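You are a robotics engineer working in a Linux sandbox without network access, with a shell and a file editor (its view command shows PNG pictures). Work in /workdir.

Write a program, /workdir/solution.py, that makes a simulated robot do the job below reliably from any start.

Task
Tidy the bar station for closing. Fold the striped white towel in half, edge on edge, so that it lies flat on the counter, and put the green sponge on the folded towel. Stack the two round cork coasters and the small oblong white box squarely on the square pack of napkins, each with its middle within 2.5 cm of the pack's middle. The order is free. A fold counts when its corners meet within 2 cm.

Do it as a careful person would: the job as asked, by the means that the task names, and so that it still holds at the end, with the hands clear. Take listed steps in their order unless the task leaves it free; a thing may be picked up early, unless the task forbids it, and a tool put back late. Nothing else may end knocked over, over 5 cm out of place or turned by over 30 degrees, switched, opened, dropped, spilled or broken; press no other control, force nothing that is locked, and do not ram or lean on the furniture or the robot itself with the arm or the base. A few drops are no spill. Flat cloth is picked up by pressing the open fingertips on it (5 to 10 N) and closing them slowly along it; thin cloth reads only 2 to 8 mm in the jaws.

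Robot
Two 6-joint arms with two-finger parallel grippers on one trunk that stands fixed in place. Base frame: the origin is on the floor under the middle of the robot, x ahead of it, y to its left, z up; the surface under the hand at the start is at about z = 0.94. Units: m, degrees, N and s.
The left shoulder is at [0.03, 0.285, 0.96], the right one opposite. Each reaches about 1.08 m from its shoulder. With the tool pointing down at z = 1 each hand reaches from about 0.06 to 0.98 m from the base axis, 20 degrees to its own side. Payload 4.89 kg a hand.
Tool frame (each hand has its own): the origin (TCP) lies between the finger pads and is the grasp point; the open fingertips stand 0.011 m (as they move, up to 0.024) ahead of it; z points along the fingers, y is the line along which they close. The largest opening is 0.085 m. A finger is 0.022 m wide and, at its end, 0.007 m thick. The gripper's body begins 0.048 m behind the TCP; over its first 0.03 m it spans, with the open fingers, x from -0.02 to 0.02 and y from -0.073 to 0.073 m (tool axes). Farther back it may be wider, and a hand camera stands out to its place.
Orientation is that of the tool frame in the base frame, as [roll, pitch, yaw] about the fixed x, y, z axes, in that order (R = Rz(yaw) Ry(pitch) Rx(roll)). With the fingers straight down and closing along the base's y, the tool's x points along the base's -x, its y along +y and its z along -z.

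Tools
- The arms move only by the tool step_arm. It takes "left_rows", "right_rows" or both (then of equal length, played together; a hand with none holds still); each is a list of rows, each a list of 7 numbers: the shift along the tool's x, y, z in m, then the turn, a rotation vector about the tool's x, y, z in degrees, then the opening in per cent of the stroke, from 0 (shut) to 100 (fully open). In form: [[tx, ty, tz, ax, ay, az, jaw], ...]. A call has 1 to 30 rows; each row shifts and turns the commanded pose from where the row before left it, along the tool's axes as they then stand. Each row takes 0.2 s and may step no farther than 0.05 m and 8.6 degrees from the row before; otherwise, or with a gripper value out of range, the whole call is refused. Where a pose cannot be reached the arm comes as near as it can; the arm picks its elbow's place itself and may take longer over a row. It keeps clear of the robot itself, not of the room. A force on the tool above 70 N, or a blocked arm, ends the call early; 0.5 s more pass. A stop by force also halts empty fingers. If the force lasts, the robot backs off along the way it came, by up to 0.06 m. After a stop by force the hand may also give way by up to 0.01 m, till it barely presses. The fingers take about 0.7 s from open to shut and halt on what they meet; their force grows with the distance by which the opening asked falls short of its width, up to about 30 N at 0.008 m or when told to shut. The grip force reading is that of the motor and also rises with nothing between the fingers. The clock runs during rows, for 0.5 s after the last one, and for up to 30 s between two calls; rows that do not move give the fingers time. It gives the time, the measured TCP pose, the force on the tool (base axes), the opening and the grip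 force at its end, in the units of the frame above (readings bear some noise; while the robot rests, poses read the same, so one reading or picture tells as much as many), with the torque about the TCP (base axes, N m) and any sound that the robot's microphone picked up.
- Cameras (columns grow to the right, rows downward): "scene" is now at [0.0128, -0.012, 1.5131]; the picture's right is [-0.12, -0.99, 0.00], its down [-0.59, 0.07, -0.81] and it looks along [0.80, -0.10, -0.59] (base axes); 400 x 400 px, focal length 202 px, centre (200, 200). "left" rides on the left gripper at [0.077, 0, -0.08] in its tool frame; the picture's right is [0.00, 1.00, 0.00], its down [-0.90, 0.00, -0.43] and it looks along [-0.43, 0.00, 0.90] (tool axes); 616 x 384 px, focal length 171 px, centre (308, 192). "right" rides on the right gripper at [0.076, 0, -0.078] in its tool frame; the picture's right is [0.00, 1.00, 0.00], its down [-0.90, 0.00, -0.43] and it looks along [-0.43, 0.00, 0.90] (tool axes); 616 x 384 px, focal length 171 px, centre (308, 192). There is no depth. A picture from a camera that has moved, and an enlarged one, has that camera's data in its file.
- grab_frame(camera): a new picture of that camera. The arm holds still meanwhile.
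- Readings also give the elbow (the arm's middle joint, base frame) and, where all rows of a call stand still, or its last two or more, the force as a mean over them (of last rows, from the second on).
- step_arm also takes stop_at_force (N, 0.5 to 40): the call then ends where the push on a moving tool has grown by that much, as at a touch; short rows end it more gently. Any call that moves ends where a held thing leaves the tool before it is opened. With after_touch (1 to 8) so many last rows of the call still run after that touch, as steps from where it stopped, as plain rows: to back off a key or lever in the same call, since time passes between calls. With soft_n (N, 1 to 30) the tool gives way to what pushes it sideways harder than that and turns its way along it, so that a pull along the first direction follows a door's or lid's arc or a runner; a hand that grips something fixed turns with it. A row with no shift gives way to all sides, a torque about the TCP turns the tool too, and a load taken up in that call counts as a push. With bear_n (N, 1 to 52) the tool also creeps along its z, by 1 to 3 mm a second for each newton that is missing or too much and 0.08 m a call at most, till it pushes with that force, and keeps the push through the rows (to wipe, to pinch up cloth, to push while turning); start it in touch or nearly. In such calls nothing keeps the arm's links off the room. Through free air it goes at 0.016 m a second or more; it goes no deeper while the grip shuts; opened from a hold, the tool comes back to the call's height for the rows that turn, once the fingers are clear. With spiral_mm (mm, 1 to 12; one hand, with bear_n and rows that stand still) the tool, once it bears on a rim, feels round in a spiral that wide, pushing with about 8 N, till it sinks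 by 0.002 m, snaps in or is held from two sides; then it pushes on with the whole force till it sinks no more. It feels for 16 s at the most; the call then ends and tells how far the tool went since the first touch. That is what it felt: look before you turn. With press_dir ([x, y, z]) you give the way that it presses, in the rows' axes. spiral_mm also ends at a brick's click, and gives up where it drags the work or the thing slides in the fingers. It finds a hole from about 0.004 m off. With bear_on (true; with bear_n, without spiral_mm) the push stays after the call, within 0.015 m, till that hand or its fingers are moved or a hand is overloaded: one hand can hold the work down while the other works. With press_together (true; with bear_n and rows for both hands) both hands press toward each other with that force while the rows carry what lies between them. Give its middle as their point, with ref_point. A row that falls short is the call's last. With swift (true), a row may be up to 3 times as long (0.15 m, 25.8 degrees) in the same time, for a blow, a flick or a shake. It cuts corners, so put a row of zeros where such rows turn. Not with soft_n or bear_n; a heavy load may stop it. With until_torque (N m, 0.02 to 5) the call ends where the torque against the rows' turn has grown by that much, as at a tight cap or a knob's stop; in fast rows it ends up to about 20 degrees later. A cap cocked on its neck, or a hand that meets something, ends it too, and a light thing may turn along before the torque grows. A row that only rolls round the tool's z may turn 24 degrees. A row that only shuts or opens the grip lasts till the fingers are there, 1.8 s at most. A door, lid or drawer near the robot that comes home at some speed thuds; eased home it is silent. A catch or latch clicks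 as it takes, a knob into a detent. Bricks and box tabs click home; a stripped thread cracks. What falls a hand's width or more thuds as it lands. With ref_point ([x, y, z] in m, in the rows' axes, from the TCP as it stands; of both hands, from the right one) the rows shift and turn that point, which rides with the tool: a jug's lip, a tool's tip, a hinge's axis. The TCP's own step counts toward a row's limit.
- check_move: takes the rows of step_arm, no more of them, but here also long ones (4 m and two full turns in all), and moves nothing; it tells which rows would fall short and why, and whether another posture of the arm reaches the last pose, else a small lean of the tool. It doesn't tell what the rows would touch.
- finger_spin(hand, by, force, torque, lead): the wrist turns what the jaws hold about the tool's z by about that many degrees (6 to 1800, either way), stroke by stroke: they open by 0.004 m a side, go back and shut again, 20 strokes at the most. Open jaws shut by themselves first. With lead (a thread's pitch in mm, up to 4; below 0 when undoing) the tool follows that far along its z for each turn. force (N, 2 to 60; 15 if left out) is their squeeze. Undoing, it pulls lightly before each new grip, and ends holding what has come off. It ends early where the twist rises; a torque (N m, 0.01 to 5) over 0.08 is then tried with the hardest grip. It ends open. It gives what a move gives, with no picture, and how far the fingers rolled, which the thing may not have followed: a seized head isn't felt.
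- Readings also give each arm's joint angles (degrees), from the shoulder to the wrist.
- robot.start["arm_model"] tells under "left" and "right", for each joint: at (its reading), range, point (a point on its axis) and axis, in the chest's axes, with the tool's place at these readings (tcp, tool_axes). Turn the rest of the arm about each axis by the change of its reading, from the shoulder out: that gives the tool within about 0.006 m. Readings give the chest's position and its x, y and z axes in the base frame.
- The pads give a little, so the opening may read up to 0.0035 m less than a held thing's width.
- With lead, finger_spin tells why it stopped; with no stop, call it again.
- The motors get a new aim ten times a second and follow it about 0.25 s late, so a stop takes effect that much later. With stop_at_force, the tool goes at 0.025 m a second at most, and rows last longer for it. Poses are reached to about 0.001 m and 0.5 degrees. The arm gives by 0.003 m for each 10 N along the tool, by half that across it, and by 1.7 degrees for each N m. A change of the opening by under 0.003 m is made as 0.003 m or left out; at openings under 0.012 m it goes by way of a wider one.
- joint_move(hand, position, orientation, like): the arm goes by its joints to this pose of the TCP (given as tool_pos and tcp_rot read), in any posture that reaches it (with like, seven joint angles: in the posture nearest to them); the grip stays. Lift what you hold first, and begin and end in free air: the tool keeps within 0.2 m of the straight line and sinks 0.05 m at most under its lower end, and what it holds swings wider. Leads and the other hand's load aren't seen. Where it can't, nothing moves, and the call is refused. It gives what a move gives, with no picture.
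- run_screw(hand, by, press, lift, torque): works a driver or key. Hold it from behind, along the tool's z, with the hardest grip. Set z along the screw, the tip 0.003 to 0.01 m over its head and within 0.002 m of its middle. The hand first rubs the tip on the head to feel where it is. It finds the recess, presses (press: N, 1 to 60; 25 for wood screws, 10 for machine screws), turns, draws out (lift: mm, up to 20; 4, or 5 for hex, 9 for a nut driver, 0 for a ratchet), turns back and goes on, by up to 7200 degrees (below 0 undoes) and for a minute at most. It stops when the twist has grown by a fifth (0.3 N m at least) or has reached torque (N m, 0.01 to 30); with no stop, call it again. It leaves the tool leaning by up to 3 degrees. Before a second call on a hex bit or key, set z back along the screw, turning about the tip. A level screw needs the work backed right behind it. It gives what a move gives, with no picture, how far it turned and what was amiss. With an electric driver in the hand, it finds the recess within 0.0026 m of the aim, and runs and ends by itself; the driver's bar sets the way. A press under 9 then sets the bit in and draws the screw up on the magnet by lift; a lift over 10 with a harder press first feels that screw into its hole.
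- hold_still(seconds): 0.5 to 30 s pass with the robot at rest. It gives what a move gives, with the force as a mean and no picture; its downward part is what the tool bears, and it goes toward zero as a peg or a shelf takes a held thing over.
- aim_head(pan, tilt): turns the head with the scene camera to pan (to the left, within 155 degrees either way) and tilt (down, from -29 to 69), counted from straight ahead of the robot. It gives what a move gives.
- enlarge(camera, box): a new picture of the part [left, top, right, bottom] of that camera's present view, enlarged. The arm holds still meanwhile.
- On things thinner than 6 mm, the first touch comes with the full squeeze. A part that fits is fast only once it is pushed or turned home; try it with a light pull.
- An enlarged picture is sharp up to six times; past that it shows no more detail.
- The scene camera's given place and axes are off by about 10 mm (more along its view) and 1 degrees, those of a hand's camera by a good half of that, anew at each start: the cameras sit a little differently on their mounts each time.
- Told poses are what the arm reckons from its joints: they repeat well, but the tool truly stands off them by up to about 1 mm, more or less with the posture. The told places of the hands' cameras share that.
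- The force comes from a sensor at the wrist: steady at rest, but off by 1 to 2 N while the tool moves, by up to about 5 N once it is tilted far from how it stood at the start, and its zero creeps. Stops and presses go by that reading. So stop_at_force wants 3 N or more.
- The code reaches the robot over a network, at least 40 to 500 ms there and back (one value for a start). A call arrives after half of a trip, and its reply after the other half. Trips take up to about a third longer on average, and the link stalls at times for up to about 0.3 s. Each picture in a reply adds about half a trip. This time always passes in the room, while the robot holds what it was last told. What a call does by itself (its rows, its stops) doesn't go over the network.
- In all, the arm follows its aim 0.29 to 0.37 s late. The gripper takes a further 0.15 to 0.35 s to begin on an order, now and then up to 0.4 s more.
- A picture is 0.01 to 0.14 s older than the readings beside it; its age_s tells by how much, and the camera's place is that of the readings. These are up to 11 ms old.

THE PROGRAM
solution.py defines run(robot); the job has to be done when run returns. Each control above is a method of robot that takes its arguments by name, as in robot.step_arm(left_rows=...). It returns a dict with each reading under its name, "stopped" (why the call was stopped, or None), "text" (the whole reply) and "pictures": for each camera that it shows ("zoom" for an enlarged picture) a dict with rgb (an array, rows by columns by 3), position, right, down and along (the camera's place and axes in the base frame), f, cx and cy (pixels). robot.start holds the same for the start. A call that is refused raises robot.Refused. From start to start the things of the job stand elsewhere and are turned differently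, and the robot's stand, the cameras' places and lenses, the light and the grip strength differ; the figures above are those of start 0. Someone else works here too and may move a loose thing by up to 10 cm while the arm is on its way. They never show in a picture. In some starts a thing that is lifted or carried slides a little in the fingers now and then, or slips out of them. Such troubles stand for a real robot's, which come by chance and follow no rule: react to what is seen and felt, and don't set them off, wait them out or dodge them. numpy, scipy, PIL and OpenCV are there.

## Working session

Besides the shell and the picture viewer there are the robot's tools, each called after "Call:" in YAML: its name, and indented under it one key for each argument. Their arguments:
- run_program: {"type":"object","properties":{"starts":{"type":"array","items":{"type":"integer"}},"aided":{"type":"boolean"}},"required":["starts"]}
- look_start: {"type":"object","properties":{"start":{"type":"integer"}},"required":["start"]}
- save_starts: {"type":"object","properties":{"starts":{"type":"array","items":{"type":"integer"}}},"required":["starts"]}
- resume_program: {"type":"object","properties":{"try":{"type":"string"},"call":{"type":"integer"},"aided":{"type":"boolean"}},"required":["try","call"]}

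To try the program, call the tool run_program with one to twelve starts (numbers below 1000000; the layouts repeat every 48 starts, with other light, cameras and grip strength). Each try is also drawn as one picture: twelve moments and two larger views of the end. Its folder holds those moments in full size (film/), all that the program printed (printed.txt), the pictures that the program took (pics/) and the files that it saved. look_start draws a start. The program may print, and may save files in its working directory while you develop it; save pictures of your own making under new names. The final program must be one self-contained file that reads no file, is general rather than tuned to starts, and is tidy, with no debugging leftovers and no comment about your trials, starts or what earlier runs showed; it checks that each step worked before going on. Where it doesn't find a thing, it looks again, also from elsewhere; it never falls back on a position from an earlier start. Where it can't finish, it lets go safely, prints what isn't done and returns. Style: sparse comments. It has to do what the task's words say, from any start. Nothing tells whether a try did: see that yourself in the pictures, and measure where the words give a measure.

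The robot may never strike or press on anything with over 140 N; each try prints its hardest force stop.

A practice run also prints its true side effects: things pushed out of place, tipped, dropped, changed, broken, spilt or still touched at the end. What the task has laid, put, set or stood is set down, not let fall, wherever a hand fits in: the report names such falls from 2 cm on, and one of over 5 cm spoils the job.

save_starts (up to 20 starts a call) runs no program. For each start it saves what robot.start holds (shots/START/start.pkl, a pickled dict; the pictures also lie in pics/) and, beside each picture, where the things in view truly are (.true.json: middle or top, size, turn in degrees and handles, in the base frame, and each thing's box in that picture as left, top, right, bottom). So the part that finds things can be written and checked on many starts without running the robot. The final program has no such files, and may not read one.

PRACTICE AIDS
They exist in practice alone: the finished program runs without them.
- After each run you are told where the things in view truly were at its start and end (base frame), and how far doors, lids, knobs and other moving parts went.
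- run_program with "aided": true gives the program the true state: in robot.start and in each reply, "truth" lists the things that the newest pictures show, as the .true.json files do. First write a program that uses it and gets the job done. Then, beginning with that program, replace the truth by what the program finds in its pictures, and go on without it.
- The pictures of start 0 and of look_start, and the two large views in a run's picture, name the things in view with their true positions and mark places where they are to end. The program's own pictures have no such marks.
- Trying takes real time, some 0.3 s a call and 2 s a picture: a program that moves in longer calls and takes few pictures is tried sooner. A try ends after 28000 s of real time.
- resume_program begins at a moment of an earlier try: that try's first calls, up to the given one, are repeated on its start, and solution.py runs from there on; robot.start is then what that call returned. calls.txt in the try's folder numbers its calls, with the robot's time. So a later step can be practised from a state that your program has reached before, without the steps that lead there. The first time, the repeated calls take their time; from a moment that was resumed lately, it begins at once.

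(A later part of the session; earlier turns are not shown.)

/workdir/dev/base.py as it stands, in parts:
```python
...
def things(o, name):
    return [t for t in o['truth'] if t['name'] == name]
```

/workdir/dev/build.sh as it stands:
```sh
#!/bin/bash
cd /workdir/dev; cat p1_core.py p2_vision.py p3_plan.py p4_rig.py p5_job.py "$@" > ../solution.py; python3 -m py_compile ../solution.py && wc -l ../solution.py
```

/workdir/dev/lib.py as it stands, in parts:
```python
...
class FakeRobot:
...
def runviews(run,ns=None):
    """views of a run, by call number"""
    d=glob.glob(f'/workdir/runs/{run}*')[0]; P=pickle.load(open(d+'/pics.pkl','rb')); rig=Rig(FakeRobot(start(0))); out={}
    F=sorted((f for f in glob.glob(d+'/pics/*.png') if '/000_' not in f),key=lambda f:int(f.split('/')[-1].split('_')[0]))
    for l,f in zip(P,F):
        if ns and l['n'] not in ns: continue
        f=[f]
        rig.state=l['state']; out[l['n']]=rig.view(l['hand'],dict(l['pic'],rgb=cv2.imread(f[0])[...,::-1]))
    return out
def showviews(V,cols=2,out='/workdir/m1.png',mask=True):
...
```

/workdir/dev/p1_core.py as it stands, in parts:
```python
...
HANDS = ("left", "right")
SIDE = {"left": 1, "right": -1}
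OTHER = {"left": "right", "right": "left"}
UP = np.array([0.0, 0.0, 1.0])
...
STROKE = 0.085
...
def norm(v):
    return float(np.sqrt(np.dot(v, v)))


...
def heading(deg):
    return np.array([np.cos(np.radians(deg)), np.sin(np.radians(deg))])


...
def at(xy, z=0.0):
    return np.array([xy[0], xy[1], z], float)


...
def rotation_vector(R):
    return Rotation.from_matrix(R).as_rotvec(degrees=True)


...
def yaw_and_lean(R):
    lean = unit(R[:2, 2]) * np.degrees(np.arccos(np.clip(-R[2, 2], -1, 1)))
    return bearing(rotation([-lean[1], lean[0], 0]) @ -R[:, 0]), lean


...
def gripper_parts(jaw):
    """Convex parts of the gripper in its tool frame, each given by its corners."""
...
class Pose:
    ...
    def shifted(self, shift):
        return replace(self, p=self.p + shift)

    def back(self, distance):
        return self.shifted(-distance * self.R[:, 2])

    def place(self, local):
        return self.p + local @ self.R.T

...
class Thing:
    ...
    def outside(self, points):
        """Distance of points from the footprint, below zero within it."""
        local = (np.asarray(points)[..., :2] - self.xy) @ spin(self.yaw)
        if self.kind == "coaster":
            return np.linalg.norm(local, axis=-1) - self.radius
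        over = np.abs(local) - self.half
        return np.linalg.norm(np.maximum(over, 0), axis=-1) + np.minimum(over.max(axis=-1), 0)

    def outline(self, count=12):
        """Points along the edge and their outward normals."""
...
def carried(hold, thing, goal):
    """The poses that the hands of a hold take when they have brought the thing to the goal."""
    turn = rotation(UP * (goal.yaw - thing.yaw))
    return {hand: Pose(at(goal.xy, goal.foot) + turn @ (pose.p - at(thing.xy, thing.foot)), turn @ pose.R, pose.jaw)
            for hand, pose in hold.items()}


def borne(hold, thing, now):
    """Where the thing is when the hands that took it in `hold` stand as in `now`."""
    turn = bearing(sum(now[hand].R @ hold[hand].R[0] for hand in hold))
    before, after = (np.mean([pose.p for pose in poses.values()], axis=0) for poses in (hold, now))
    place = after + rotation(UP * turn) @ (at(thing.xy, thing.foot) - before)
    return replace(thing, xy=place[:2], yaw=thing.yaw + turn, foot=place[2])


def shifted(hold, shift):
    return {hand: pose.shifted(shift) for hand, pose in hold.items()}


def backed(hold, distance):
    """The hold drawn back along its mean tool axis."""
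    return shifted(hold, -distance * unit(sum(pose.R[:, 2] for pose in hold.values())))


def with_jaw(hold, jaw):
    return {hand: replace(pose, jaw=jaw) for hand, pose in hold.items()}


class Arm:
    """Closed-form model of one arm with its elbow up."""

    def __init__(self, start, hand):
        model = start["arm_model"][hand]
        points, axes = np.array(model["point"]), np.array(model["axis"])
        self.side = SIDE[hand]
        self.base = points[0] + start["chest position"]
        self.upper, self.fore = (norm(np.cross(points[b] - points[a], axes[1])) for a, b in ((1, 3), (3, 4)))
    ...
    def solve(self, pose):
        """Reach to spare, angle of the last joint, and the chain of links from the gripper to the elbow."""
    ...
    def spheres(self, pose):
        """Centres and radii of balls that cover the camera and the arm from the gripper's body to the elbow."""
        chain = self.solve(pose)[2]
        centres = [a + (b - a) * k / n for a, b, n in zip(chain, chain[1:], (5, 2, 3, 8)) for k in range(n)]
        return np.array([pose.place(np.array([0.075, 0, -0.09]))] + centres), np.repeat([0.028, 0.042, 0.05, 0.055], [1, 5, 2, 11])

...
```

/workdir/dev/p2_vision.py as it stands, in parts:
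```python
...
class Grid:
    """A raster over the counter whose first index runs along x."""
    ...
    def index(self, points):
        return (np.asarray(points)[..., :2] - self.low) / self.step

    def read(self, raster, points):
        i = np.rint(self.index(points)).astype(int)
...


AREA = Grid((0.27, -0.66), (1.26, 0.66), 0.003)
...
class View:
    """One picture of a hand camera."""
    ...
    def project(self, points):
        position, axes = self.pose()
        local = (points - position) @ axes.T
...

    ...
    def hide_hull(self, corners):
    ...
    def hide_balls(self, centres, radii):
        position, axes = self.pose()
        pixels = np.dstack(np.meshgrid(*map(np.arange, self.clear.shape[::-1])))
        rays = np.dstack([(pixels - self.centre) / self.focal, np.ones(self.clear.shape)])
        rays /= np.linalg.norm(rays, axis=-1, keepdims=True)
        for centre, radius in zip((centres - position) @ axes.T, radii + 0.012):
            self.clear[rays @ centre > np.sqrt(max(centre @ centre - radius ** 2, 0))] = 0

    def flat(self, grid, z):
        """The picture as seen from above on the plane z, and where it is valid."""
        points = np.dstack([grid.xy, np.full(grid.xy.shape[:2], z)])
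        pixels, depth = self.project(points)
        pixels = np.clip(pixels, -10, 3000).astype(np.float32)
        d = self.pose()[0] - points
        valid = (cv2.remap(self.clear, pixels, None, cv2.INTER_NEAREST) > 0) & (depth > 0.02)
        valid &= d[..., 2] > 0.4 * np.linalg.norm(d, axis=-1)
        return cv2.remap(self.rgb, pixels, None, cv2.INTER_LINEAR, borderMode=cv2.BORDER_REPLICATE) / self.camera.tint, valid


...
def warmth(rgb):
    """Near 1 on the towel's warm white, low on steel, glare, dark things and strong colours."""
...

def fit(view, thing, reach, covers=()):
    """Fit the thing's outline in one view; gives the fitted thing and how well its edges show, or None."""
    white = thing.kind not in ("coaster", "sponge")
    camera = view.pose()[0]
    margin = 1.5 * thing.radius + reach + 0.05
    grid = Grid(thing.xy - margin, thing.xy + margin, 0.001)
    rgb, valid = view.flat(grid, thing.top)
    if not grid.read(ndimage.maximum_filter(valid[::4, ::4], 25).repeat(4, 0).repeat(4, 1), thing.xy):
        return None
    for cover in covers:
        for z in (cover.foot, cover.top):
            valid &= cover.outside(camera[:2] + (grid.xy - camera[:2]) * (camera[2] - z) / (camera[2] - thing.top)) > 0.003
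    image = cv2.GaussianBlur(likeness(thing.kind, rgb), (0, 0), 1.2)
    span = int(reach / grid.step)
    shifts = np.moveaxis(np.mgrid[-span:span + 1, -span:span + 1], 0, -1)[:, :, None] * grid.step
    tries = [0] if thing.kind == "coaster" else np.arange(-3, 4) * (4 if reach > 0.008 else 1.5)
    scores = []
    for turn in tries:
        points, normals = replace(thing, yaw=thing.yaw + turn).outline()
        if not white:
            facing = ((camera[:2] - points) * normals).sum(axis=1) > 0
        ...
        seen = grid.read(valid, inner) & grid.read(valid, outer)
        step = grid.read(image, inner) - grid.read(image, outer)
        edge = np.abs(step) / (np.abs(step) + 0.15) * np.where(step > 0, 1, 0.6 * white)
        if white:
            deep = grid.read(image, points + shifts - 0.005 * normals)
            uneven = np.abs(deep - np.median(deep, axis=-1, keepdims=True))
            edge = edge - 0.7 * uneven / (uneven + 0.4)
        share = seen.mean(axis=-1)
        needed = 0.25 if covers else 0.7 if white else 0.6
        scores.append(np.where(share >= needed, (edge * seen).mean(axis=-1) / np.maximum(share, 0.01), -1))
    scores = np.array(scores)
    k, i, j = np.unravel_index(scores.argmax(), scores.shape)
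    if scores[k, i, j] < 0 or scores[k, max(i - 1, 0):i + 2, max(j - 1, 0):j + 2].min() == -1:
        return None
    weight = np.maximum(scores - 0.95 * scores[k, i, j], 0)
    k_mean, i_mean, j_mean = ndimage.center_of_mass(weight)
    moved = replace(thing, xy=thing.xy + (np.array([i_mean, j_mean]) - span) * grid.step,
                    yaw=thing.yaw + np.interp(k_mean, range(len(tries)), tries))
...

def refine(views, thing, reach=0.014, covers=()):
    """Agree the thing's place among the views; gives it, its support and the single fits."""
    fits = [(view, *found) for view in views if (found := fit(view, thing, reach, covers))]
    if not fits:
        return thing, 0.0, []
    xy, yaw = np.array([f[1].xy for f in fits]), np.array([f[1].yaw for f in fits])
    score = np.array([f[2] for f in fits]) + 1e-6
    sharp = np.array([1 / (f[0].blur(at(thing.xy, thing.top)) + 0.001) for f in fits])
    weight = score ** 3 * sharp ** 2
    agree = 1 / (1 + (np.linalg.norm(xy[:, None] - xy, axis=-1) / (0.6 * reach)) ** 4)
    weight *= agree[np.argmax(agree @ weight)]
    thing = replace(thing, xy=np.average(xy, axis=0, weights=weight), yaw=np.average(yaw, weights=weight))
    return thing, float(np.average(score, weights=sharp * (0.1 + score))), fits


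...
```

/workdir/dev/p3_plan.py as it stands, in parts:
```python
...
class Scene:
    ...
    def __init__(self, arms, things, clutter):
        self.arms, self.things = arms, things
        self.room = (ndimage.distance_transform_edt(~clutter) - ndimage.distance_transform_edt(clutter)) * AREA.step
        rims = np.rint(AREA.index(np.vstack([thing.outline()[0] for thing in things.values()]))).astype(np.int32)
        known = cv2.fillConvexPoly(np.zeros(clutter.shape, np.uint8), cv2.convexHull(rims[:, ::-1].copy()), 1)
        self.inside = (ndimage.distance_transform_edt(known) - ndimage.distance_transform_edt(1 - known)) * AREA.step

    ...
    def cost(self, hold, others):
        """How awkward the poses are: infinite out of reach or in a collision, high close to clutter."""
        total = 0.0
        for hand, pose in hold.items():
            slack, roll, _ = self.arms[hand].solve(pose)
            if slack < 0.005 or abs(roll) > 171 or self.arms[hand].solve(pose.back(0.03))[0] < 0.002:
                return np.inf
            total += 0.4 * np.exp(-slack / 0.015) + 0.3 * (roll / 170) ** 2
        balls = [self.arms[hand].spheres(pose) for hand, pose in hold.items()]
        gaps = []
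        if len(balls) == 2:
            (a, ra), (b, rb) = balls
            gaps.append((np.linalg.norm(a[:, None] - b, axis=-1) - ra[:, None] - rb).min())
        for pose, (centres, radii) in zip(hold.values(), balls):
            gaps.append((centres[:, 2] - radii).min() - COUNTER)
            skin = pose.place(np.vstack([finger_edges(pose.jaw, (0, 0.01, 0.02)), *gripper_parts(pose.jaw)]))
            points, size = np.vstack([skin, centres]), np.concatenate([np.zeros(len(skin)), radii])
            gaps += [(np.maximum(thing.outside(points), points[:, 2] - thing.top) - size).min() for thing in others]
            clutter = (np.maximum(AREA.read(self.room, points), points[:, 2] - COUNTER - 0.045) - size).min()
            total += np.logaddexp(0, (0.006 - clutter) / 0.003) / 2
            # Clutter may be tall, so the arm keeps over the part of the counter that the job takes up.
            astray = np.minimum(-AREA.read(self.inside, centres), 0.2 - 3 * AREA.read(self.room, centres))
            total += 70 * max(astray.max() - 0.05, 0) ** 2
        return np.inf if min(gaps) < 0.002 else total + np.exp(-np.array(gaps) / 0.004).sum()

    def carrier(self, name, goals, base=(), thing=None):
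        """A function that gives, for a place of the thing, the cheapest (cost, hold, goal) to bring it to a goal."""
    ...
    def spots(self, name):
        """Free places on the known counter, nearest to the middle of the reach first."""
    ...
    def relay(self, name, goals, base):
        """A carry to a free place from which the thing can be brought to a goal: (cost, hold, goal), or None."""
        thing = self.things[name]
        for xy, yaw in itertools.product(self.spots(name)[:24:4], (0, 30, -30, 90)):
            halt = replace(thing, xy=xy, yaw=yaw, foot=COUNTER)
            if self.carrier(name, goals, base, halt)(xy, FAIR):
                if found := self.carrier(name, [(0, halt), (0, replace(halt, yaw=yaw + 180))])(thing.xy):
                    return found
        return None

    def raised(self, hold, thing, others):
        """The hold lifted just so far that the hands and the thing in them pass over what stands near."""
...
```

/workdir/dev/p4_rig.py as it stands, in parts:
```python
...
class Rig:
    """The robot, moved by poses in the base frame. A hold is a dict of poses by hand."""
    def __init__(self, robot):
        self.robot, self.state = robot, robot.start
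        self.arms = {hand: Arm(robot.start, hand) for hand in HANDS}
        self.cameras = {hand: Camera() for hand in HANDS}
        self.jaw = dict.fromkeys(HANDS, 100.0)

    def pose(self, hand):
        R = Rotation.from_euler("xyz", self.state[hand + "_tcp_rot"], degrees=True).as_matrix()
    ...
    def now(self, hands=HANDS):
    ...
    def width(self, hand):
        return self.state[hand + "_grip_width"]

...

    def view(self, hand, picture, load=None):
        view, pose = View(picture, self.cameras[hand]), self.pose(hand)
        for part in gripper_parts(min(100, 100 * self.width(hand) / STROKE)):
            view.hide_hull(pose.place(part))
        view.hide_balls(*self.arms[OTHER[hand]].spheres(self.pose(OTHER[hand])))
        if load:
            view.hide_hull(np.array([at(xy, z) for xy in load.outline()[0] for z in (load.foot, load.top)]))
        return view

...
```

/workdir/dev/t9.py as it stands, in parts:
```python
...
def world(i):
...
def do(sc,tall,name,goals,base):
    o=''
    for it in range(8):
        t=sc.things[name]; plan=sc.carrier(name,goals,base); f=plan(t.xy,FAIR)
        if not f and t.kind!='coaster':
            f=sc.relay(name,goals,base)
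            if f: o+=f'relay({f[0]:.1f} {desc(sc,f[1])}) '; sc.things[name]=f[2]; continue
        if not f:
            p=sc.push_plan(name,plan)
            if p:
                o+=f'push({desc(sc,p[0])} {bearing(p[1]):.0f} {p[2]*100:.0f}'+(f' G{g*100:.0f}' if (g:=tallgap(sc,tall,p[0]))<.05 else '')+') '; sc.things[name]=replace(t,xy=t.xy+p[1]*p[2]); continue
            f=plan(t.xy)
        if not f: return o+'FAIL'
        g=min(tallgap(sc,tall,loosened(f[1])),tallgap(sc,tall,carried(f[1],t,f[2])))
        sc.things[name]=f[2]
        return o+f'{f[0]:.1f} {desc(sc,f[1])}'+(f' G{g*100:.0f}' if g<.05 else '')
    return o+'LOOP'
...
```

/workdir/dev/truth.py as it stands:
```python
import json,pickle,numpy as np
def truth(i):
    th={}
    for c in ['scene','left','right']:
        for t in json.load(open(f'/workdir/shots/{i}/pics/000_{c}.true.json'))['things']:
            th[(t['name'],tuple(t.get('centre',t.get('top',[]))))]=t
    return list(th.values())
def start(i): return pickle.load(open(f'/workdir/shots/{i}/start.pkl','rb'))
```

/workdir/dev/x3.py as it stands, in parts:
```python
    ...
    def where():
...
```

Call:
run_program:
  starts: [0,1,2,3]
  aided: true

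```text
start 0: the program ran to its end; ended at 11 s after 55 calls; force stops 0; side effects: none; picture: runs/025_start0/film.png
truly, at the start (base frame, m): bar towel middle [0.956, -0.131, 0.941], its own corners [[0.81, 0.026, 0.941], [0.808, -0.275, 0.941], [1.092, -0.283, 0.941], [1.094, 0.018, 0.943]], 100% lying open; mixing counter top [0.74, 0.7, 0.94], turned -90.0 degrees; coaster middle [1.065, 0.153, 0.943], turned 76.0 degrees; napkin pack middle [0.558, 0.174, 0.96], turned -180.0 degrees; coaster middle [1.055, 0.328, 0.943], turned -45.0 degrees; cocktail pick box middle [0.57, 0.008, 0.955], turned -90.0 degrees; sponge middle [0.449, -0.214, 0.956]
truly, at the end (base frame, m): bar towel middle [0.956, -0.131, 0.941], its own corners [[0.81, 0.026, 0.941], [0.808, -0.275, 0.941], [1.092, -0.283, 0.941], [1.094, 0.018, 0.943]], 100% lying open; mixing counter top [0.74, 0.7, 0.94], turned -90.0 degrees; coaster middle [1.065, 0.153, 0.943], turned 76.0 degrees; napkin pack middle [0.558, 0.174, 0.96], turned -180.0 degrees; coaster middle [1.055, 0.328, 0.943], turned -45.0 degrees; cocktail pick box middle [0.57, 0.008, 0.955], turned -90.0 degrees; sponge middle [0.449, -0.214, 0.956]; small shaker tin middle [0.725, 0.625, 1.183], turned -90.0 degrees

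start 1: the program ran to its end; ended at 15 s after 55 calls; force stops 0; side effects: none; picture: runs/025_start1/film.png
truly, at the start (base frame, m): bar towel middle [0.594, 0.232, 0.941], its own corners [[0.739, 0.074, 0.941], [0.742, 0.375, 0.941], [0.458, 0.383, 0.941], [0.456, 0.082, 0.943]], 100% lying open; mixing counter top [0.81, -0.6, 0.94], turned 90.0 degrees; coaster middle [0.489, -0.07, 0.943], turned 16.0 degrees; napkin pack middle [0.867, -0.147, 0.96], turned 131.0 degrees; coaster middle [0.568, -0.216, 0.943], turned -56.0 degrees; cocktail pick box middle [0.833, 0.128, 0.955], turned 90.0 degrees; sponge middle [0.952, 0.298, 0.956]; rinser plate middle [0.745, -0.288, 0.963], slid to -0.0 (shut 0.0, open 0.006)
truly, at the end (base frame, m): bar towel middle [0.594, 0.232, 0.941], its own corners [[0.739, 0.074, 0.941], [0.742, 0.375, 0.941], [0.458, 0.383, 0.941], [0.456, 0.082, 0.943]], 100% lying open; mixing counter top [0.81, -0.6, 0.94], turned 90.0 degrees; coaster middle [0.489, -0.07, 0.943], turned 16.0 degrees; napkin pack middle [0.867, -0.147, 0.96], turned 131.0 degrees; coaster middle [0.568, -0.216, 0.943], turned -56.0 degrees; cocktail pick box middle [0.833, 0.128, 0.955], turned 90.0 degrees; sponge middle [0.952, 0.298, 0.956]; ice block middle [0.69, -0.508, 1.01], turned 85.0 degrees; cutting board middle [0.629, -0.584, 0.96], turned 92.0 degrees
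truly, parts that move: rinser plate slides from 0 (shut) to 6 (open) mm: -0 at the start, -0 to -0 on the way, -0 at the end

start 2: the program ran to its end; ended at 8 s after 55 calls; force stops 0; side effects: none; picture: runs/025_start2/film.png
truly, at the start (base frame, m): bar towel middle [0.544, 0.232, 0.941], its own corners [[0.689, 0.074, 0.941], [0.692, 0.375, 0.941], [0.408, 0.383, 0.941], [0.406, 0.082, 0.943]], 100% lying open; coaster middle [0.462, 0.007, 0.943], turned 69.0 degrees; napkin pack middle [0.92, 0.036, 0.96], turned 97.0 degrees; coaster middle [0.531, -0.155, 0.943], turned 85.0 degrees; cocktail pick box middle [0.807, 0.155, 0.955], turned 90.0 degrees; sponge middle [0.949, 0.305, 0.956]
truly, at the end (base frame, m): bar towel middle [0.544, 0.232, 0.941], its own corners [[0.689, 0.074, 0.941], [0.692, 0.375, 0.941], [0.408, 0.383, 0.941], [0.406, 0.082, 0.943]], 100% lying open; coaster middle [0.462, 0.007, 0.943], turned 69.0 degrees; napkin pack middle [0.92, 0.036, 0.96], turned 97.0 degrees; coaster middle [0.531, -0.155, 0.943], turned 85.0 degrees; cocktail pick box middle [0.807, 0.155, 0.955], turned 90.0 degrees; sponge middle [0.949, 0.305, 0.956]; ice block middle [0.64, -0.508, 1.01], turned 85.0 degrees; cutting board middle [0.579, -0.584, 0.96], turned 92.0 degrees; rinser plate middle [0.695, -0.288, 0.963], slid to -0.0 (shut 0.0, open 0.006); small shaker tin middle [0.775, -0.525, 1.183], turned 90.0 degrees
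truly, parts that move: rinser plate slides from 0 (shut) to 6 (open) mm: -0 at the start, -0 to -0 on the way, -0 at the end

start 3: the program ran to its end; ended at 8 s after 55 calls; force stops 0; side effects: none; picture: runs/025_start3/film.png
truly, at the start (base frame, m): bar towel middle [0.544, 0.132, 0.941], its own corners [[0.69, -0.026, 0.941], [0.692, 0.275, 0.941], [0.408, 0.283, 0.941], [0.406, -0.018, 0.943]], 100% lying open; coaster middle [0.594, -0.196, 0.943], turned -92.0 degrees; napkin pack middle [0.731, -0.099, 0.96], turned 138.0 degrees; coaster middle [0.542, -0.389, 0.943], turned 117.0 degrees; cocktail pick box middle [1.012, -0.031, 0.955], turned 90.0 degrees; sponge middle [0.78, 0.108, 0.956]; rinser plate middle [0.695, -0.388, 0.963], slid to -0.0 (shut 0.0, open 0.006); ice block middle [0.64, -0.608, 1.01], turned 85.0 degrees
truly, at the end (base frame, m): bar towel middle [0.544, 0.132, 0.941], its own corners [[0.69, -0.026, 0.941], [0.692, 0.275, 0.941], [0.408, 0.283, 0.941], [0.406, -0.018, 0.943]], 100% lying open; coaster middle [0.594, -0.196, 0.943], turned -92.0 degrees; napkin pack middle [0.731, -0.099, 0.96], turned 138.0 degrees; coaster middle [0.542, -0.389, 0.943], turned 117.0 degrees; cocktail pick box middle [1.012, -0.031, 0.955], turned 90.0 degrees; sponge middle [0.78, 0.108, 0.956]; ice block middle [0.64, -0.608, 1.01], turned 85.0 degrees; rinser plate middle [0.695, -0.388, 0.963], slid to -0.0 (shut 0.0, open 0.006); cutting board middle [0.579, -0.684, 0.96], turned 92.0 degrees
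truly, parts that move: rinser plate slides from 0 (shut) to 6 (open) mm: -0 at the start, -0 to -0 on the way, -0 at the end
```

```bash
cd /workdir/runs; head -2 025_start0/check.txt | cut -c1-900; cat 025_start*/check.txt | sed 's/.*:: //' | sed 's/[0-9.]\+/N/g' | cut -c1-200 | sort | uniq -c | sort -rn | head -20
```

```text
0 sponge 0.2s [('right', [0.449, -0.214, 0.967], [-6.0, 0.0, 0.0])] :: every row is in reach ['stopped', 'text', 'every row is in reach', 'truth', 'pictures']
0 coaster 1 push 0.2s [('left', [1.02, 0.305, 0.967], [-30.0, 24.0, 7.0])] :: every row is in reach ['stopped', 'text', 'every row is in reach', 'truth', 'pictures']
    215 every row is in reach ['stopped', 'text', 'every row is in reach', 'truth', 'pictures']
      1 right hand would fall short: row N, N (row N: the arm would meet the robot's body; short by N m and N degrees; another posture of the arm reaches the last pose) ['stopped', 'text', 'right hand would f
```

```bash
cd /workdir/runs; grep -h "fall short" 025_start*/check.txt | cut -c1-700; cd ../dev; python3 - <<'E'
from lib import *
A={h:Arm(start(0),h) for h in HANDS}
rows=[]
for i,n,L in pickle.load(open('holds.pkl','rb')):
    for H in L:
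        for h,p in H.items():
            p=Pose(*p); q=p.back(0.05).shifted(0.075*UP)
            for pp in (p,q):
                s,r,ch=A[h].solve(pp); rows.append((min(norm(c[:2]) for c in ch[:4]),s,i,n,h,ch[1].round(3),ch[3].round(3),ch[4].round(3)))
for r in sorted(rows,key=lambda r:r[0])[:8]: print(r)
print()
for r in sorted(rows,key=lambda r:-r[1])[:8]: print(r)
print(A['left'].__dict__)
E
```

```text
30 coaster 1 0.4s [('left', [0.463, -0.319, 0.962], [-101.0, 40.0, -10.0]), ('right', [0.441, -0.441, 0.962], [81.0, 41.0, -4.0])] :: right hand would fall short: row 4, 5 (row 4: the arm would meet the robot's body; short by 0.015 m and 10.0 degrees; another posture of the arm reaches the last pose) ['stopped', 'text', 'right hand would fall short', 'truth', 'pictures']
(0.22655036336837495, np.float64(0.33104791984964327), 30, 'coaster 0', 'left', array([ 0.281, -0.053,  1.257]), array([0.329, 0.098, 1.206]), array([0.104, 0.368, 1.38 ]))
(0.23281912292544432, np.float64(0.27293499103199614), 22, 'coaster 0', 'left', array([ 0.296, -0.08 ,  1.289]), array([0.337, 0.082, 1.285]), array([0.096, 0.376, 1.381]))
(0.2407597136657741, np.float64(0.3514280776340957), 18, 'coaster 0', 'left', array([0.296, 0.006, 1.289]), array([0.324, 0.165, 1.247]), array([0.06 , 0.42 , 1.385]))
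(0.2461114330523444, np.float64(0.32806889967087), 2, 'coaster 0', 'left', array([0.307, 0.004, 1.302]), array([0.327, 0.169, 1.283]), array([0.052, 0.428, 1.385]))
(0.25053853440767454, np.float64(0.3385576638978174), 22, 'coaster 0', 'left', array([ 0.317, -0.065,  1.171]), array([0.35 , 0.099, 1.164]), array([0.128, 0.345, 1.373]))
(0.25687107692571143, np.float64(0.36024849190474434), 30, 'coaster 0', 'left', array([ 0.314, -0.055,  1.145]), array([0.356, 0.097, 1.091]), array([0.161, 0.31 , 1.358]))
(0.25729967335433324, np.float64(0.33538931074745865), 40, 'coaster 0', 'left', array([0.316, 0.009, 1.302]), array([0.337, 0.171, 1.265]), array([0.06 , 0.42 , 1.385]))
(0.26259057615904846, np.float64(0.398808343271106), 18, 'coaster 0', 'left', array([0.322, 0.004, 1.171]), array([0.344, 0.163, 1.128]), array([0.12 , 0.366, 1.377]))

(0.43408578200599546, np.float64(0.6584279351626503), 30, 'coaster 1', 'right', array([ 0.283, -0.424,  1.145]), array([ 0.137, -0.48 ,  1.085]), array([-0.104, -0.292,  1.331]))
(0.4047777024445314, np.float64(0.6228877741951555), 16, 'coaster 1', 'right', array([ 0.306, -0.359,  1.159]), array([ 0.187, -0.461,  1.101]), array([-0.1  , -0.368,  1.35 ]))
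(0.4151291870317277, np.float64(0.6175610565092902), 31, 'coaster 1', 'right', array([ 0.3  , -0.393,  1.171]), array([ 0.159, -0.471,  1.126]), array([-0.145, -0.314,  1.317]))
(0.4315046122309224, np.float64(0.6123100656480964), 42, 'coaster 1', 'right', array([ 0.308, -0.411,  1.171]), array([ 0.162, -0.48 ,  1.127]), array([-0.13 , -0.307,  1.323]))
(0.4415236537022973, np.float64(0.5879044715061538), 36, 'coaster 1', 'right', array([ 0.325, -0.413,  1.182]), array([ 0.179, -0.485,  1.144]), array([-0.123, -0.319,  1.33 ]))
(0.43337948473974375, np.float64(0.5786763586628885), 37, 'coaster 1', 'right', array([ 0.362, -0.339,  1.145]), array([ 0.263, -0.457,  1.08 ]), array([ 0.018, -0.412,  1.383]))
(0.40958008867245926, np.float64(0.5703963651592234), 30, 'coaster 1', 'right', array([ 0.25 , -0.42 ,  1.257]), array([ 0.097, -0.457,  1.201]), array([-0.18 , -0.18 ,  1.215]))
(0.39541919968244066, np.float64(0.5656314191271903), 40, 'coaster 1', 'right', array([ 0.34 , -0.316,  1.182]), array([ 0.236, -0.439,  1.139]), array([-0.086, -0.404,  1.359]))
{'side': 1, 'base': array([0.0602, 0.4201, 0.96  ]), 'upper': 0.4249923756423538, 'fore': 0.39198179549600887, 'offset': np.float64(0.13398225), 'neck': np.float64(0.09996544000000002), 'tool': np.float64(0.24209783999999998)}
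```

```bash
cd /workdir/dev; ls ../runs/024_start6/pics/*.png; python3 - <<'E'
import cv2,glob,numpy as np
ims=[]
for s in (6,2):
    F=sorted(glob.glob(f'/workdir/runs/024_start{s}/pics/*_left.png')+glob.glob(f'/workdir/runs/024_start{s}/pics/*_right.png'),key=lambda f:int(f.split('/')[-1].split('_')[0]))
    if s==6: ims+=[cv2.imread(F[k]) for k in (0,3,-3,-2)]
cv2.imwrite('/workdir/m1.png',np.vstack([np.hstack(ims[:2]),np.hstack(ims[2:4])]))
E
```

```text
../runs/024_start6/pics/000_left.png
../runs/024_start6/pics/000_right.png
../runs/024_start6/pics/000_scene.png
../runs/024_start6/pics/012_left.png
../runs/024_start6/pics/013_left.png
../runs/024_start6/pics/015_right.png
../runs/024_start6/pics/021_left.png
../runs/024_start6/pics/022_right.png
../runs/024_start6/pics/023_left.png
```

View /workdir/m1.png

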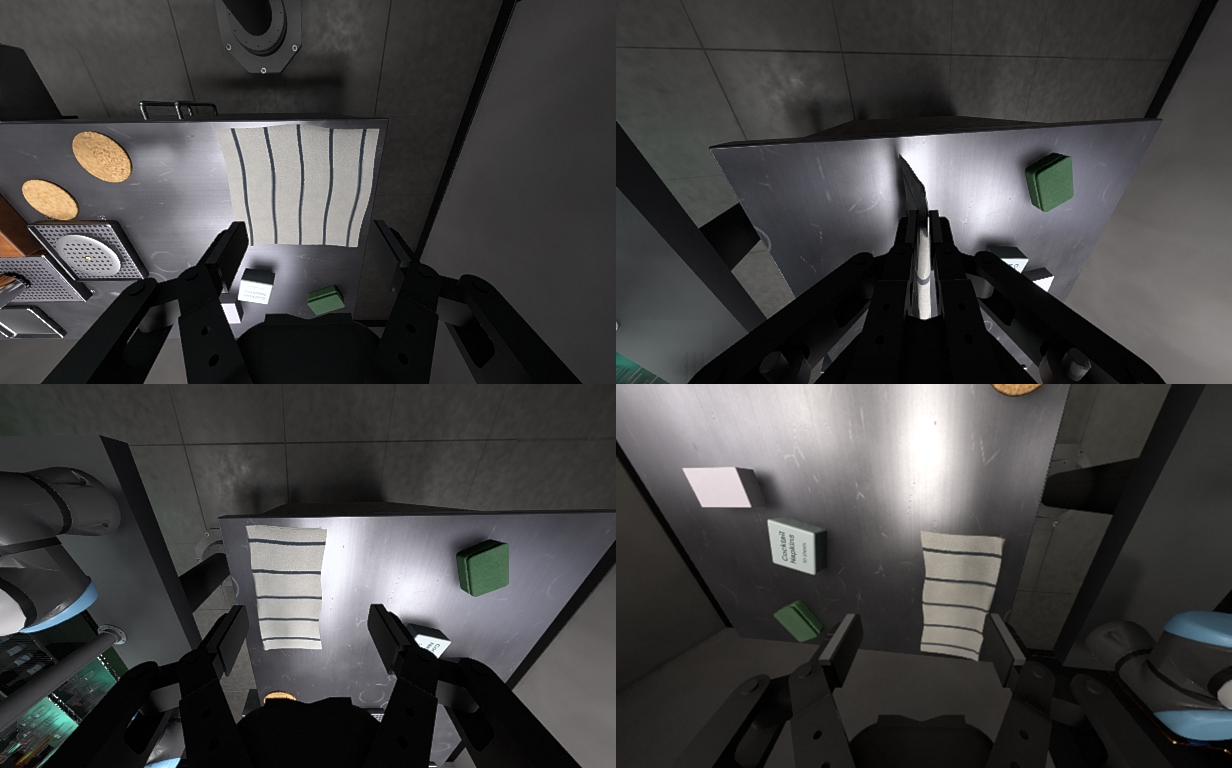

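```bash
cd /workdir/dev; python3 - <<'E'
import re
def sub(f,a,b,n=1):
    s=open(f).read(); assert s.count(a)>=1,(f,a); open(f,'w').write(s.replace(a,b) if n==0 else s.replace(a,b,n))
# ---- core
sub('p1_core.py','''def with_jaw(hold, jaw):
    return {hand: replace(pose, jaw=jaw) for hand, pose in hold.items()}
''','''def with_jaw(hold, jaw):
    return {hand: replace(pose, jaw=jaw) for hand, pose in hold.items()}


def above(hold):
    """From here the open hands see the place of the hold and go down to it."""
    return with_jaw(shifted(backed(hold, 0.05), 0.075 * UP), 100)


def alike(a, b):
    return a.keys() == b.keys() and all(norm(a[h].p - b[h].p) < 0.03 and norm(rotation_vector(a[h].R.T @ b[h].R)) < 13 for h in a)
''')
# ---- vision
sub('p2_vision.py','''        pixels = np.dstack(np.meshgrid(*map(np.arange, self.clear.shape[::-1])))
        rays = np.dstack([(pixels - self.centre) / self.focal, np.ones(self.clear.shape)])
        rays /= np.linalg.norm(rays, axis=-1, keepdims=True)
        for centre, radius in zip((centres - position) @ axes.T, radii + 0.012):
            self.clear[rays @ centre > np.sqrt(max(centre @ centre - radius ** 2, 0))] = 0

    def flat(self, grid, z):
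        """The picture as seen from above on the plane z, and where it is valid."""
        points = np.dstack([grid.xy, np.full(grid.xy.shape[:2], z)])
        pixels, depth = self.project(points)
        pixels = np.clip(pixels, -10, 3000).astype(np.float32)
        d = self.pose()[0] - points
        valid = (cv2.remap(self.clear, pixels, None, cv2.INTER_NEAREST) > 0) & (depth > 0.02)
        valid &= d[..., 2] > 0.4 * np.linalg.norm(d, axis=-1)
        return cv2.remap(self.rgb, pixels, None, cv2.INTER_LINEAR, borderMode=cv2.BORDER_REPLICATE) / self.camera.tint, valid
''','''        height, width = self.clear.shape
        pixels = np.dstack(np.meshgrid(np.arange(1.5, width, 4), np.arange(1.5, height, 4)))
        rays = np.dstack([(pixels - self.centre) / self.focal, np.ones(pixels.shape[:2])]) @ axes
        rays /= np.linalg.norm(rays, axis=-1, keepdims=True)
        tangent = np.sqrt(np.maximum(((centres - position) ** 2).sum(axis=1) - (radii + 0.012) ** 2, 0))
        free = (rays @ (centres - position).T <= tangent).all(axis=-1)
        self.clear &= cv2.resize(free.astype(np.uint8), (width, height), interpolation=cv2.INTER_NEAREST)

    def shows(self, xy, z):
        """The pixels of a raster of points on the plane z, and which of them are well in view."""
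        points = np.dstack([xy, np.full(xy.shape[:2], z)])
        pixels, depth = self.project(points)
        pixels = np.clip(pixels, -10, 3000).astype(np.float32)
        d = self.pose()[0] - points
        steep = d[..., 2] > 0.4 * np.linalg.norm(d, axis=-1)
        return pixels, (cv2.remap(self.clear, pixels, None, cv2.INTER_NEAREST) > 0) & (depth > 0.02) & steep

    def flat(self, grid, z):
        """The picture as seen from above on the plane z, and where it is valid."""
        pixels, valid = self.shows(grid.xy, z)
        return cv2.remap(self.rgb, pixels, None, cv2.INTER_LINEAR, borderMode=cv2.BORDER_REPLICATE) / self.camera.tint, valid
''')
sub('p2_vision.py','def fit(view, thing, reach, covers=()):','def fit(view, thing, reach):')
sub('p2_vision.py','''    for cover in covers:
        for z in (cover.foot, cover.top):
            valid &= cover.outside(camera[:2] + (grid.xy - camera[:2]) * (camera[2] - z) / (camera[2] - thing.top)) > 0.003
''','')
sub('p2_vision.py','''        needed = 0.25 if covers else 0.7 if white else 0.6
        scores.append(np.where(share >= needed,''','''        scores.append(np.where(share >= 0.6 + 0.1 * white,''')
sub('p2_vision.py','def refine(views, thing, reach=0.014, covers=()):','def refine(views, thing, reach):')
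sub('p2_vision.py','fit(view, thing, reach, covers))','fit(view, thing, reach))')
# ---- plan
sub('p3_plan.py','''        self.arms, self.things = arms, things
''','''        self.arms, self.things, self.barred = arms, things, []
''')
sub('p3_plan.py','''        total = 0.0
        for hand, pose in hold.items():
            slack, roll, _ = self.arms[hand].solve(pose)
''','''        total = 2.5 * sum(alike(hold, failed) for failed in self.barred)
        for hand, pose in hold.items():
            slack, roll, (*_, elbow) = self.arms[hand].solve(pose)
''')
sub('p3_plan.py','''            total += 0.4 * np.exp(-slack / 0.015) + 0.3 * (roll / 170) ** 2
''','''            total += 0.4 * np.exp(-slack / 0.015) + 0.3 * (roll / 170) ** 2
            total += 100 * max(min(0.33 - SIDE[hand] * elbow[1], -0.03 - elbow[0]), 0)
''')
sub('p3_plan.py','''        thing = self.things[name]
        for xy, yaw in itertools.product(self.spots(name)[:24:4], (0, 30, -30, 90)):
''','''        thing = self.things[name]
        if not self.carrier(name, [(0, thing)], base)(thing.xy):
            return None
        for xy, yaw in itertools.product(self.spots(name)[:24:4], (0, 30, -30, 90)):
''')
# ---- rig
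s=open('p4_rig.py').read()
s=s[:s.index('    def view(self, hand, picture')]+'''    def view(self, hand, picture, hold, load):
        """The picture with the hand, the other arm and the load masked out."""
        view = View(picture, self.cameras[hand])
        for part in gripper_parts(min(100, 100 * self.width(hand) / STROKE)):
            view.hide_hull(hold[hand].place(part))
        view.hide_balls(*self.arms[OTHER[hand]].spheres(hold[OTHER[hand]]))
        if load:
            view.hide_hull(np.array([at(xy, z) for xy in load.outline()[0] for z in (load.foot, load.top)]))
        return view

    def look(self, hands=HANDS, load=None):
        return [self.view(hand, self.robot.grab_frame(camera=hand)["pictures"][hand], self.now(), load) for hand in hands]

    def foresee(self, hand, hold, load):
        """What the hand's camera would have in view from the hold."""
        picture, first = self.robot.start["pictures"][hand], self.first[hand]
        turn = hold[hand].R @ first.R.T
        moved = {key: turn @ picture[key] for key in ("right", "down", "along")}
        moved["position"] = hold[hand].p + turn @ (picture["position"] - first.p)
        return self.view(hand, {**picture, **moved}, {**self.now(), **hold}, load)
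'''
s=s.replace('''        self.jaw = dict.fromkeys(HANDS, 100.0)
''','''        self.jaw = dict.fromkeys(HANDS, 100.0)
        self.first = self.now()
''')
open('p4_rig.py','w').write(s)
sub('lib.py',"rig.view(l['hand'],dict(l['pic'],rgb=cv2.imread(f[0])[...,::-1]))","rig.view(l['hand'],dict(l['pic'],rgb=cv2.imread(f[0])[...,::-1]),rig.now(),None)")
sub('t9.py',"if not f and t.kind!='coaster':","if not f:")
E
cat > t16.py <<'E'
from t9 import *
class J: pass
def halts(sc,rig,hold,thing,goal,target,name):
    others=sc.others(name); rim,normals=target.outline(); pts=np.stack([rim+0.008*normals,rim-0.008*normals]); out=[]
    for r,a in itertools.product((0.11,0.13,0.15),range(0,360,20)):
        halt=replace(thing,xy=goal.xy+r*heading(a),yaw=goal.yaw)
        there=sc.raised(carried(hold,thing,halt),halt,others); load=borne(hold,thing,there)
        if AREA.read(sc.inside,halt.xy)<0 or not np.isfinite(sc.cost(there,others)): continue
        share=max(rig.foresee(h,there,load).shows(pts,target.top)[1].all(axis=0).mean() for h in hold)
        out.append((share,r,a,norm(halt.xy-thing.xy)+r-norm(goal.xy-thing.xy),load.foot))
    return out
H=pickle.load(open('holds.pkl','rb'))
for i in map(int,sys.argv[1:]):
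    sc,tall=world(i); rig=Rig(FakeRobot(start(i))); base='pack'; pk=sc.things['pack']
    for c in rig.cameras.values(): c.error=c.error+1e-6
    for j,n,L in H:
        if j!=i or n=='sponge' or 'push' in n: continue
        L=[{h:Pose(*p) for h,p in X.items()} for X in L]; t=sc.things[n]; mid=np.mean([p.p[:2] for p in L[0].values()],axis=0)
        if norm(mid-t.xy)>0.04: t=replace(t,xy=mid)
        g=borne(L[0],t,L[-1])
        if norm(g.xy-pk.xy)>0.04: sc.things[n]=g; continue
        rig.state=dict(rig.state,**{h+'_grip_width':0.06 if n=='box' else 0 for h in HANDS}); t0=time.time()
        o=halts(sc,rig,L[0],t,g,sc.things[base],n)
        b=max(o,key=lambda x:x[0]-x[3]) if o else None
        print(i,n,f'lean {norm(yaw_and_lean(list(L[0].values())[0].R)[1]):.0f}',len(o),np.round(b,2) if b else None,f'max {max([x[0] for x in o]+[0]):.2f} {time.time()-t0:.1f}s')
        sc.things[n]=replace(g,foot=sc.things[base].top); base=n
E
python3 t16.py 0 1 2 3 5 6 10 16 23 24 30 33 37 45; python3 t9.py 16 30 31 42 36
```

```text
0 coaster 0 lean 41 26 [  1.     0.13 260.     0.15   0.99] max 1.00 0.3s
0 coaster 1 lean 41 26 [  1.     0.13 260.     0.18   1.  ] max 1.00 0.3s
0 box lean 0 26 [  1.     0.13 280.     0.     1.  ] max 1.00 0.1s
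1 coaster 1 lean 26 25 [  1.     0.11 220.     0.02   0.99] max 1.00 0.2s
1 coaster 0 lean 26 25 [  1.     0.13 140.     0.02   1.  ] max 1.00 0.2s
1 box lean 22 18 [  0.46   0.11 220.     0.18   1.  ] max 0.46 0.1s
2 coaster 1 lean 26 18 [  1.     0.13 200.     0.     0.99] max 1.00 0.1s
2 coaster 0 lean 26 18 [  1.     0.13 200.     0.01   1.  ] max 1.00 0.1s
2 box lean 22 24 [ 0.92  0.11 80.    0.08  1.  ] max 0.92 0.1s
3 coaster 0 lean 2 31 [  1.     0.13 220.     0.     0.99] max 1.00 0.2s
3 coaster 1 lean 2 33 [  1.     0.13 240.     0.     1.  ] max 1.00 0.3s
3 box lean 37 54 [ 0.46  0.11 20.    0.    1.  ] max 0.46 0.2s
5 coaster 1 lean 15 17 [  1.     0.13 180.     0.02   0.99] max 1.00 0.2s
5 coaster 0 lean 15 17 [  1.     0.13 160.     0.     1.  ] max 1.00 0.2s
5 box lean 37 36 [ 0.44  0.11 20.    0.    1.  ] max 0.44 0.1s
6 coaster 0 lean 15 25 [  1.     0.13 220.     0.     0.99] max 1.00 0.2s
6 coaster 1 lean 21 30 [  1.     0.13 240.     0.     1.  ] max 1.00 0.2s
6 box lean 30 50 [  0.54   0.11 300.     0.02   1.  ] max 0.56 0.2s
10 coaster 0 lean 21 54 [ 0.98  0.11 60.    0.    0.99] max 1.00 0.4s
10 coaster 1 lean 41 54 [  1.     0.13 120.     0.12   1.  ] max 1.00 0.4s
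10 box lean 0 37 [ 1.    0.11 60.    0.16  1.  ] max 1.00 0.1s
16 coaster 0 lean 36 25 [  0.94   0.13 200.     0.03   0.99] max 1.00 0.2s
16 coaster 1 lean 36 25 [  1.     0.13 200.     0.     1.  ] max 1.00 0.2s
16 box lean 43 25 [ 0.    0.11 80.    0.    1.  ] max 0.12 0.1s
23 coaster 0 lean 36 30 [  1.     0.13 240.     0.     0.99] max 1.00 0.2s
23 coaster 1 lean 36 30 [  1.     0.13 240.     0.     1.  ] max 1.00 0.2s
23 box lean 37 29 [ 0.21  0.11 60.    0.01  1.  ] max 0.27 0.1s
24 coaster 0 lean 41 26 [  1.     0.13 300.     0.03   0.99] max 1.00 0.2s
24 coaster 1 lean 36 23 [  1.     0.13 300.     0.05   1.  ] max 1.00 0.2s
24 box lean 0 33 [  1.     0.13 260.     0.06   1.  ] max 1.00 0.1s
30 coaster 0 lean 41 26 [  1.     0.13 120.     0.04   0.99] max 1.00 0.2s
30 coaster 1 lean 41 26 [  1.     0.13 220.     0.02   1.  ] max 1.00 0.2s
30 box lean 12 24 [ 0.71  0.11 60.    0.04  1.  ] max 0.71 0.1s
33 coaster 0 lean 2 15 [  1.     0.11 100.     0.     0.99] max 1.00 0.1s
33 coaster 1 lean 2 15 [  1.     0.13 160.     0.1    1.  ] max 1.00 0.1s
33 box lean 12 41 [ 0.98  0.11 60.    0.05  1.  ] max 0.98 0.1s
37 coaster 0 lean 41 20 [  1.     0.13 100.     0.08   0.99] max 1.00 0.1s
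37 coaster 1 lean 41 20 [  1.     0.13 220.     0.01   1.  ] max 1.00 0.1s
37 box lean 22 20 [  0.81   0.11 100.     0.1    1.  ] max 0.81 0.1s
45 coaster 0 lean 8 23 [  1.     0.13 200.     0.     0.99] max 1.00 0.2s
45 coaster 1 lean 15 28 [  1.     0.13 220.     0.     1.  ] max 1.00 0.2s
45 box lean 12 39 [ 0.94  0.11 60.    0.01  1.  ] max 1.00 0.1s
16 1.3 l126/43 | 0.8 l-91/36 | 0.8 l-101/36 | 1.2 l-0/43 1s
30 0.9 r22/30 | 0.8 l-91/41 | 1.1 l-121/41 | 0.2 r-0/12 0s
31 0.4 l18/0 | 0.6 l-91/31 | 0.8 l-111/31 | 0.3 r-0/22 1s
42 0.3 l-8/0 | 0.6 l-91/31 | 0.8 l-111/31 | 0.9 l-0/37 0s
36 0.4 l-12/12 | 0.6 l-91/26 | 0.7 l-111/26 | 0.5 l-0/30 0s
```

```bash
cd /workdir/dev; grep -n -E "corners|^(drag|pinch|lay|fold|lay_sponge)" ../runs/021_start24/log.txt | cut -c1-330; python3 - <<'E'
from lib import *
P=pickle.load(open('/workdir/runs/021_start24/pics.pkl','rb'))
print([ (l['n'],l['hand'][0]) for l in P])
E
```

```text
9:  -> corners [[0.808,0.016],[0.814,-0.272],[1.094,-0.28],[1.098,0.01]] [0.302,0.294] [[0.81, 0.027, 0.941], [0.808, -0.275, 0.941], [1.092, -0.283, 0.941], [1.094, 0.018, 0.943]] 0.943
11:  -> corners [[0.81,0.024],[0.806,-0.274],[1.09,-0.282],[1.098,0.016]] [0.311,0.295] [[0.81, 0.027, 0.941], [0.808, -0.275, 0.941], [1.092, -0.283, 0.941], [1.094, 0.018, 0.943]] 0.943
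13:  -> corners [[0.81,0.024],[0.806,-0.274],[1.09,-0.282],[1.098,0.016]] [0.311,0.295] [[0.81, 0.027, 0.941], [0.808, -0.275, 0.941], [1.092, -0.283, 0.941], [1.094, 0.018, 0.943]] 0.943
14:fold
17:  -> corners [[0.814,0.023],[0.81,-0.274],[1.084,-0.284],[1.096,0.016]] [0.306,0.295] [[0.81, 0.027, 0.941], [0.808, -0.275, 0.941], [1.092, -0.283, 0.941], [1.094, 0.018, 0.943]] 0.943
18:drag
28:  -> corners [[0.77,0.084],[0.764,-0.212],[1.044,-0.222],[1.048,0.08]] [0.311,0.288] [[0.763, 0.088, 0.941], [0.76, -0.214, 0.941], [1.044, -0.222, 0.941], [1.046, 0.08, 0.943]] 0.943
31:  -> corners [[0.766,0.084],[0.764,-0.212],[1.04,-0.222],[1.048,0.076]] [0.308,0.29] [[0.763, 0.088, 0.941], [0.76, -0.214, 0.941], [1.044, -0.222, 0.941], [1.046, 0.08, 0.943]] 0.943
32:pinch
39:lay
47:  -> corners [[0.764,-0.066],[0.768,-0.21],[0.904,-0.208],[0.906,-0.085]] [0.161,0.144] [[0.872, 0.105, 0.941], [0.899, -0.196, 0.941], [0.904, -0.209, 0.942], [0.893, 0.093, 0.943]] 0.963
50:  -> corners [[0.895,0.094],[0.78,0.129],[0.8,-0.234],[0.904,-0.208]] [0.147,0.365] [[0.872, 0.105, 0.941], [0.899, -0.196, 0.941], [0.904, -0.209, 0.942], [0.893, 0.093, 0.943]] 0.963
51:lay_sponge
[(2, 'l'), (3, 'r'), (5, 'l'), (6, 'r'), (8, 'l'), (9, 'r'), (11, 'l'), (12, 'r'), (14, 'l'), (15, 'r'), (17, 'l'), (18, 'r'), (26, 'l'), (27, 'r'), (29, 'l'), (30, 'r'), (42, 'l'), (43, 'r'), (45, 'l'), (46, 'r'), (48, 'r'), (56, 'r'), (58, 'l'), (59, 'r'), (61, 'l'), (67, 'l'), (69, 'l'), (70, 'r'), (78, 'l'), (79, 'r'), (84, 'l'), (85, 'r'), (87, 'l'), (93, 'l'), (95, 'l'), (101, 'l'), (103, 'l'), (109, 'l'), (111, 'l'), (112, 'r'), (120, 'l'), (121, 'r'), (126, 'l'), (127, 'r'), (129, 'l'), (134, 'l'), (139, 'l')]
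```

```bash
cd /workdir/dev; python3 - <<'E'
from lib import *
V=runviews('021_start24',(42,43,45,46)); showviews(list(V.values()),out='/workdir/m2.png')
g=Grid((0.65,-0.35),(1.05,0.25),0.002); ims=[]
for v in V.values():
    rgb,ok=v.flat(g,0.942); ims.append(np.hstack([rgb*ok[...,None],np.dstack([warmth(rgb)*200*ok]*3)])[::-1,::-1])
im=np.vstack([np.hstack(ims[:2]),np.hstack(ims[2:])])[...,::-1].clip(0,255).astype('u1')
a=cv2.imread('/workdir/m2.png'); cv2.imwrite('/workdir/m1.png',np.vstack([a,cv2.resize(im,(a.shape[1],im.shape[0]))]))
E
```

```text
(no output)
```

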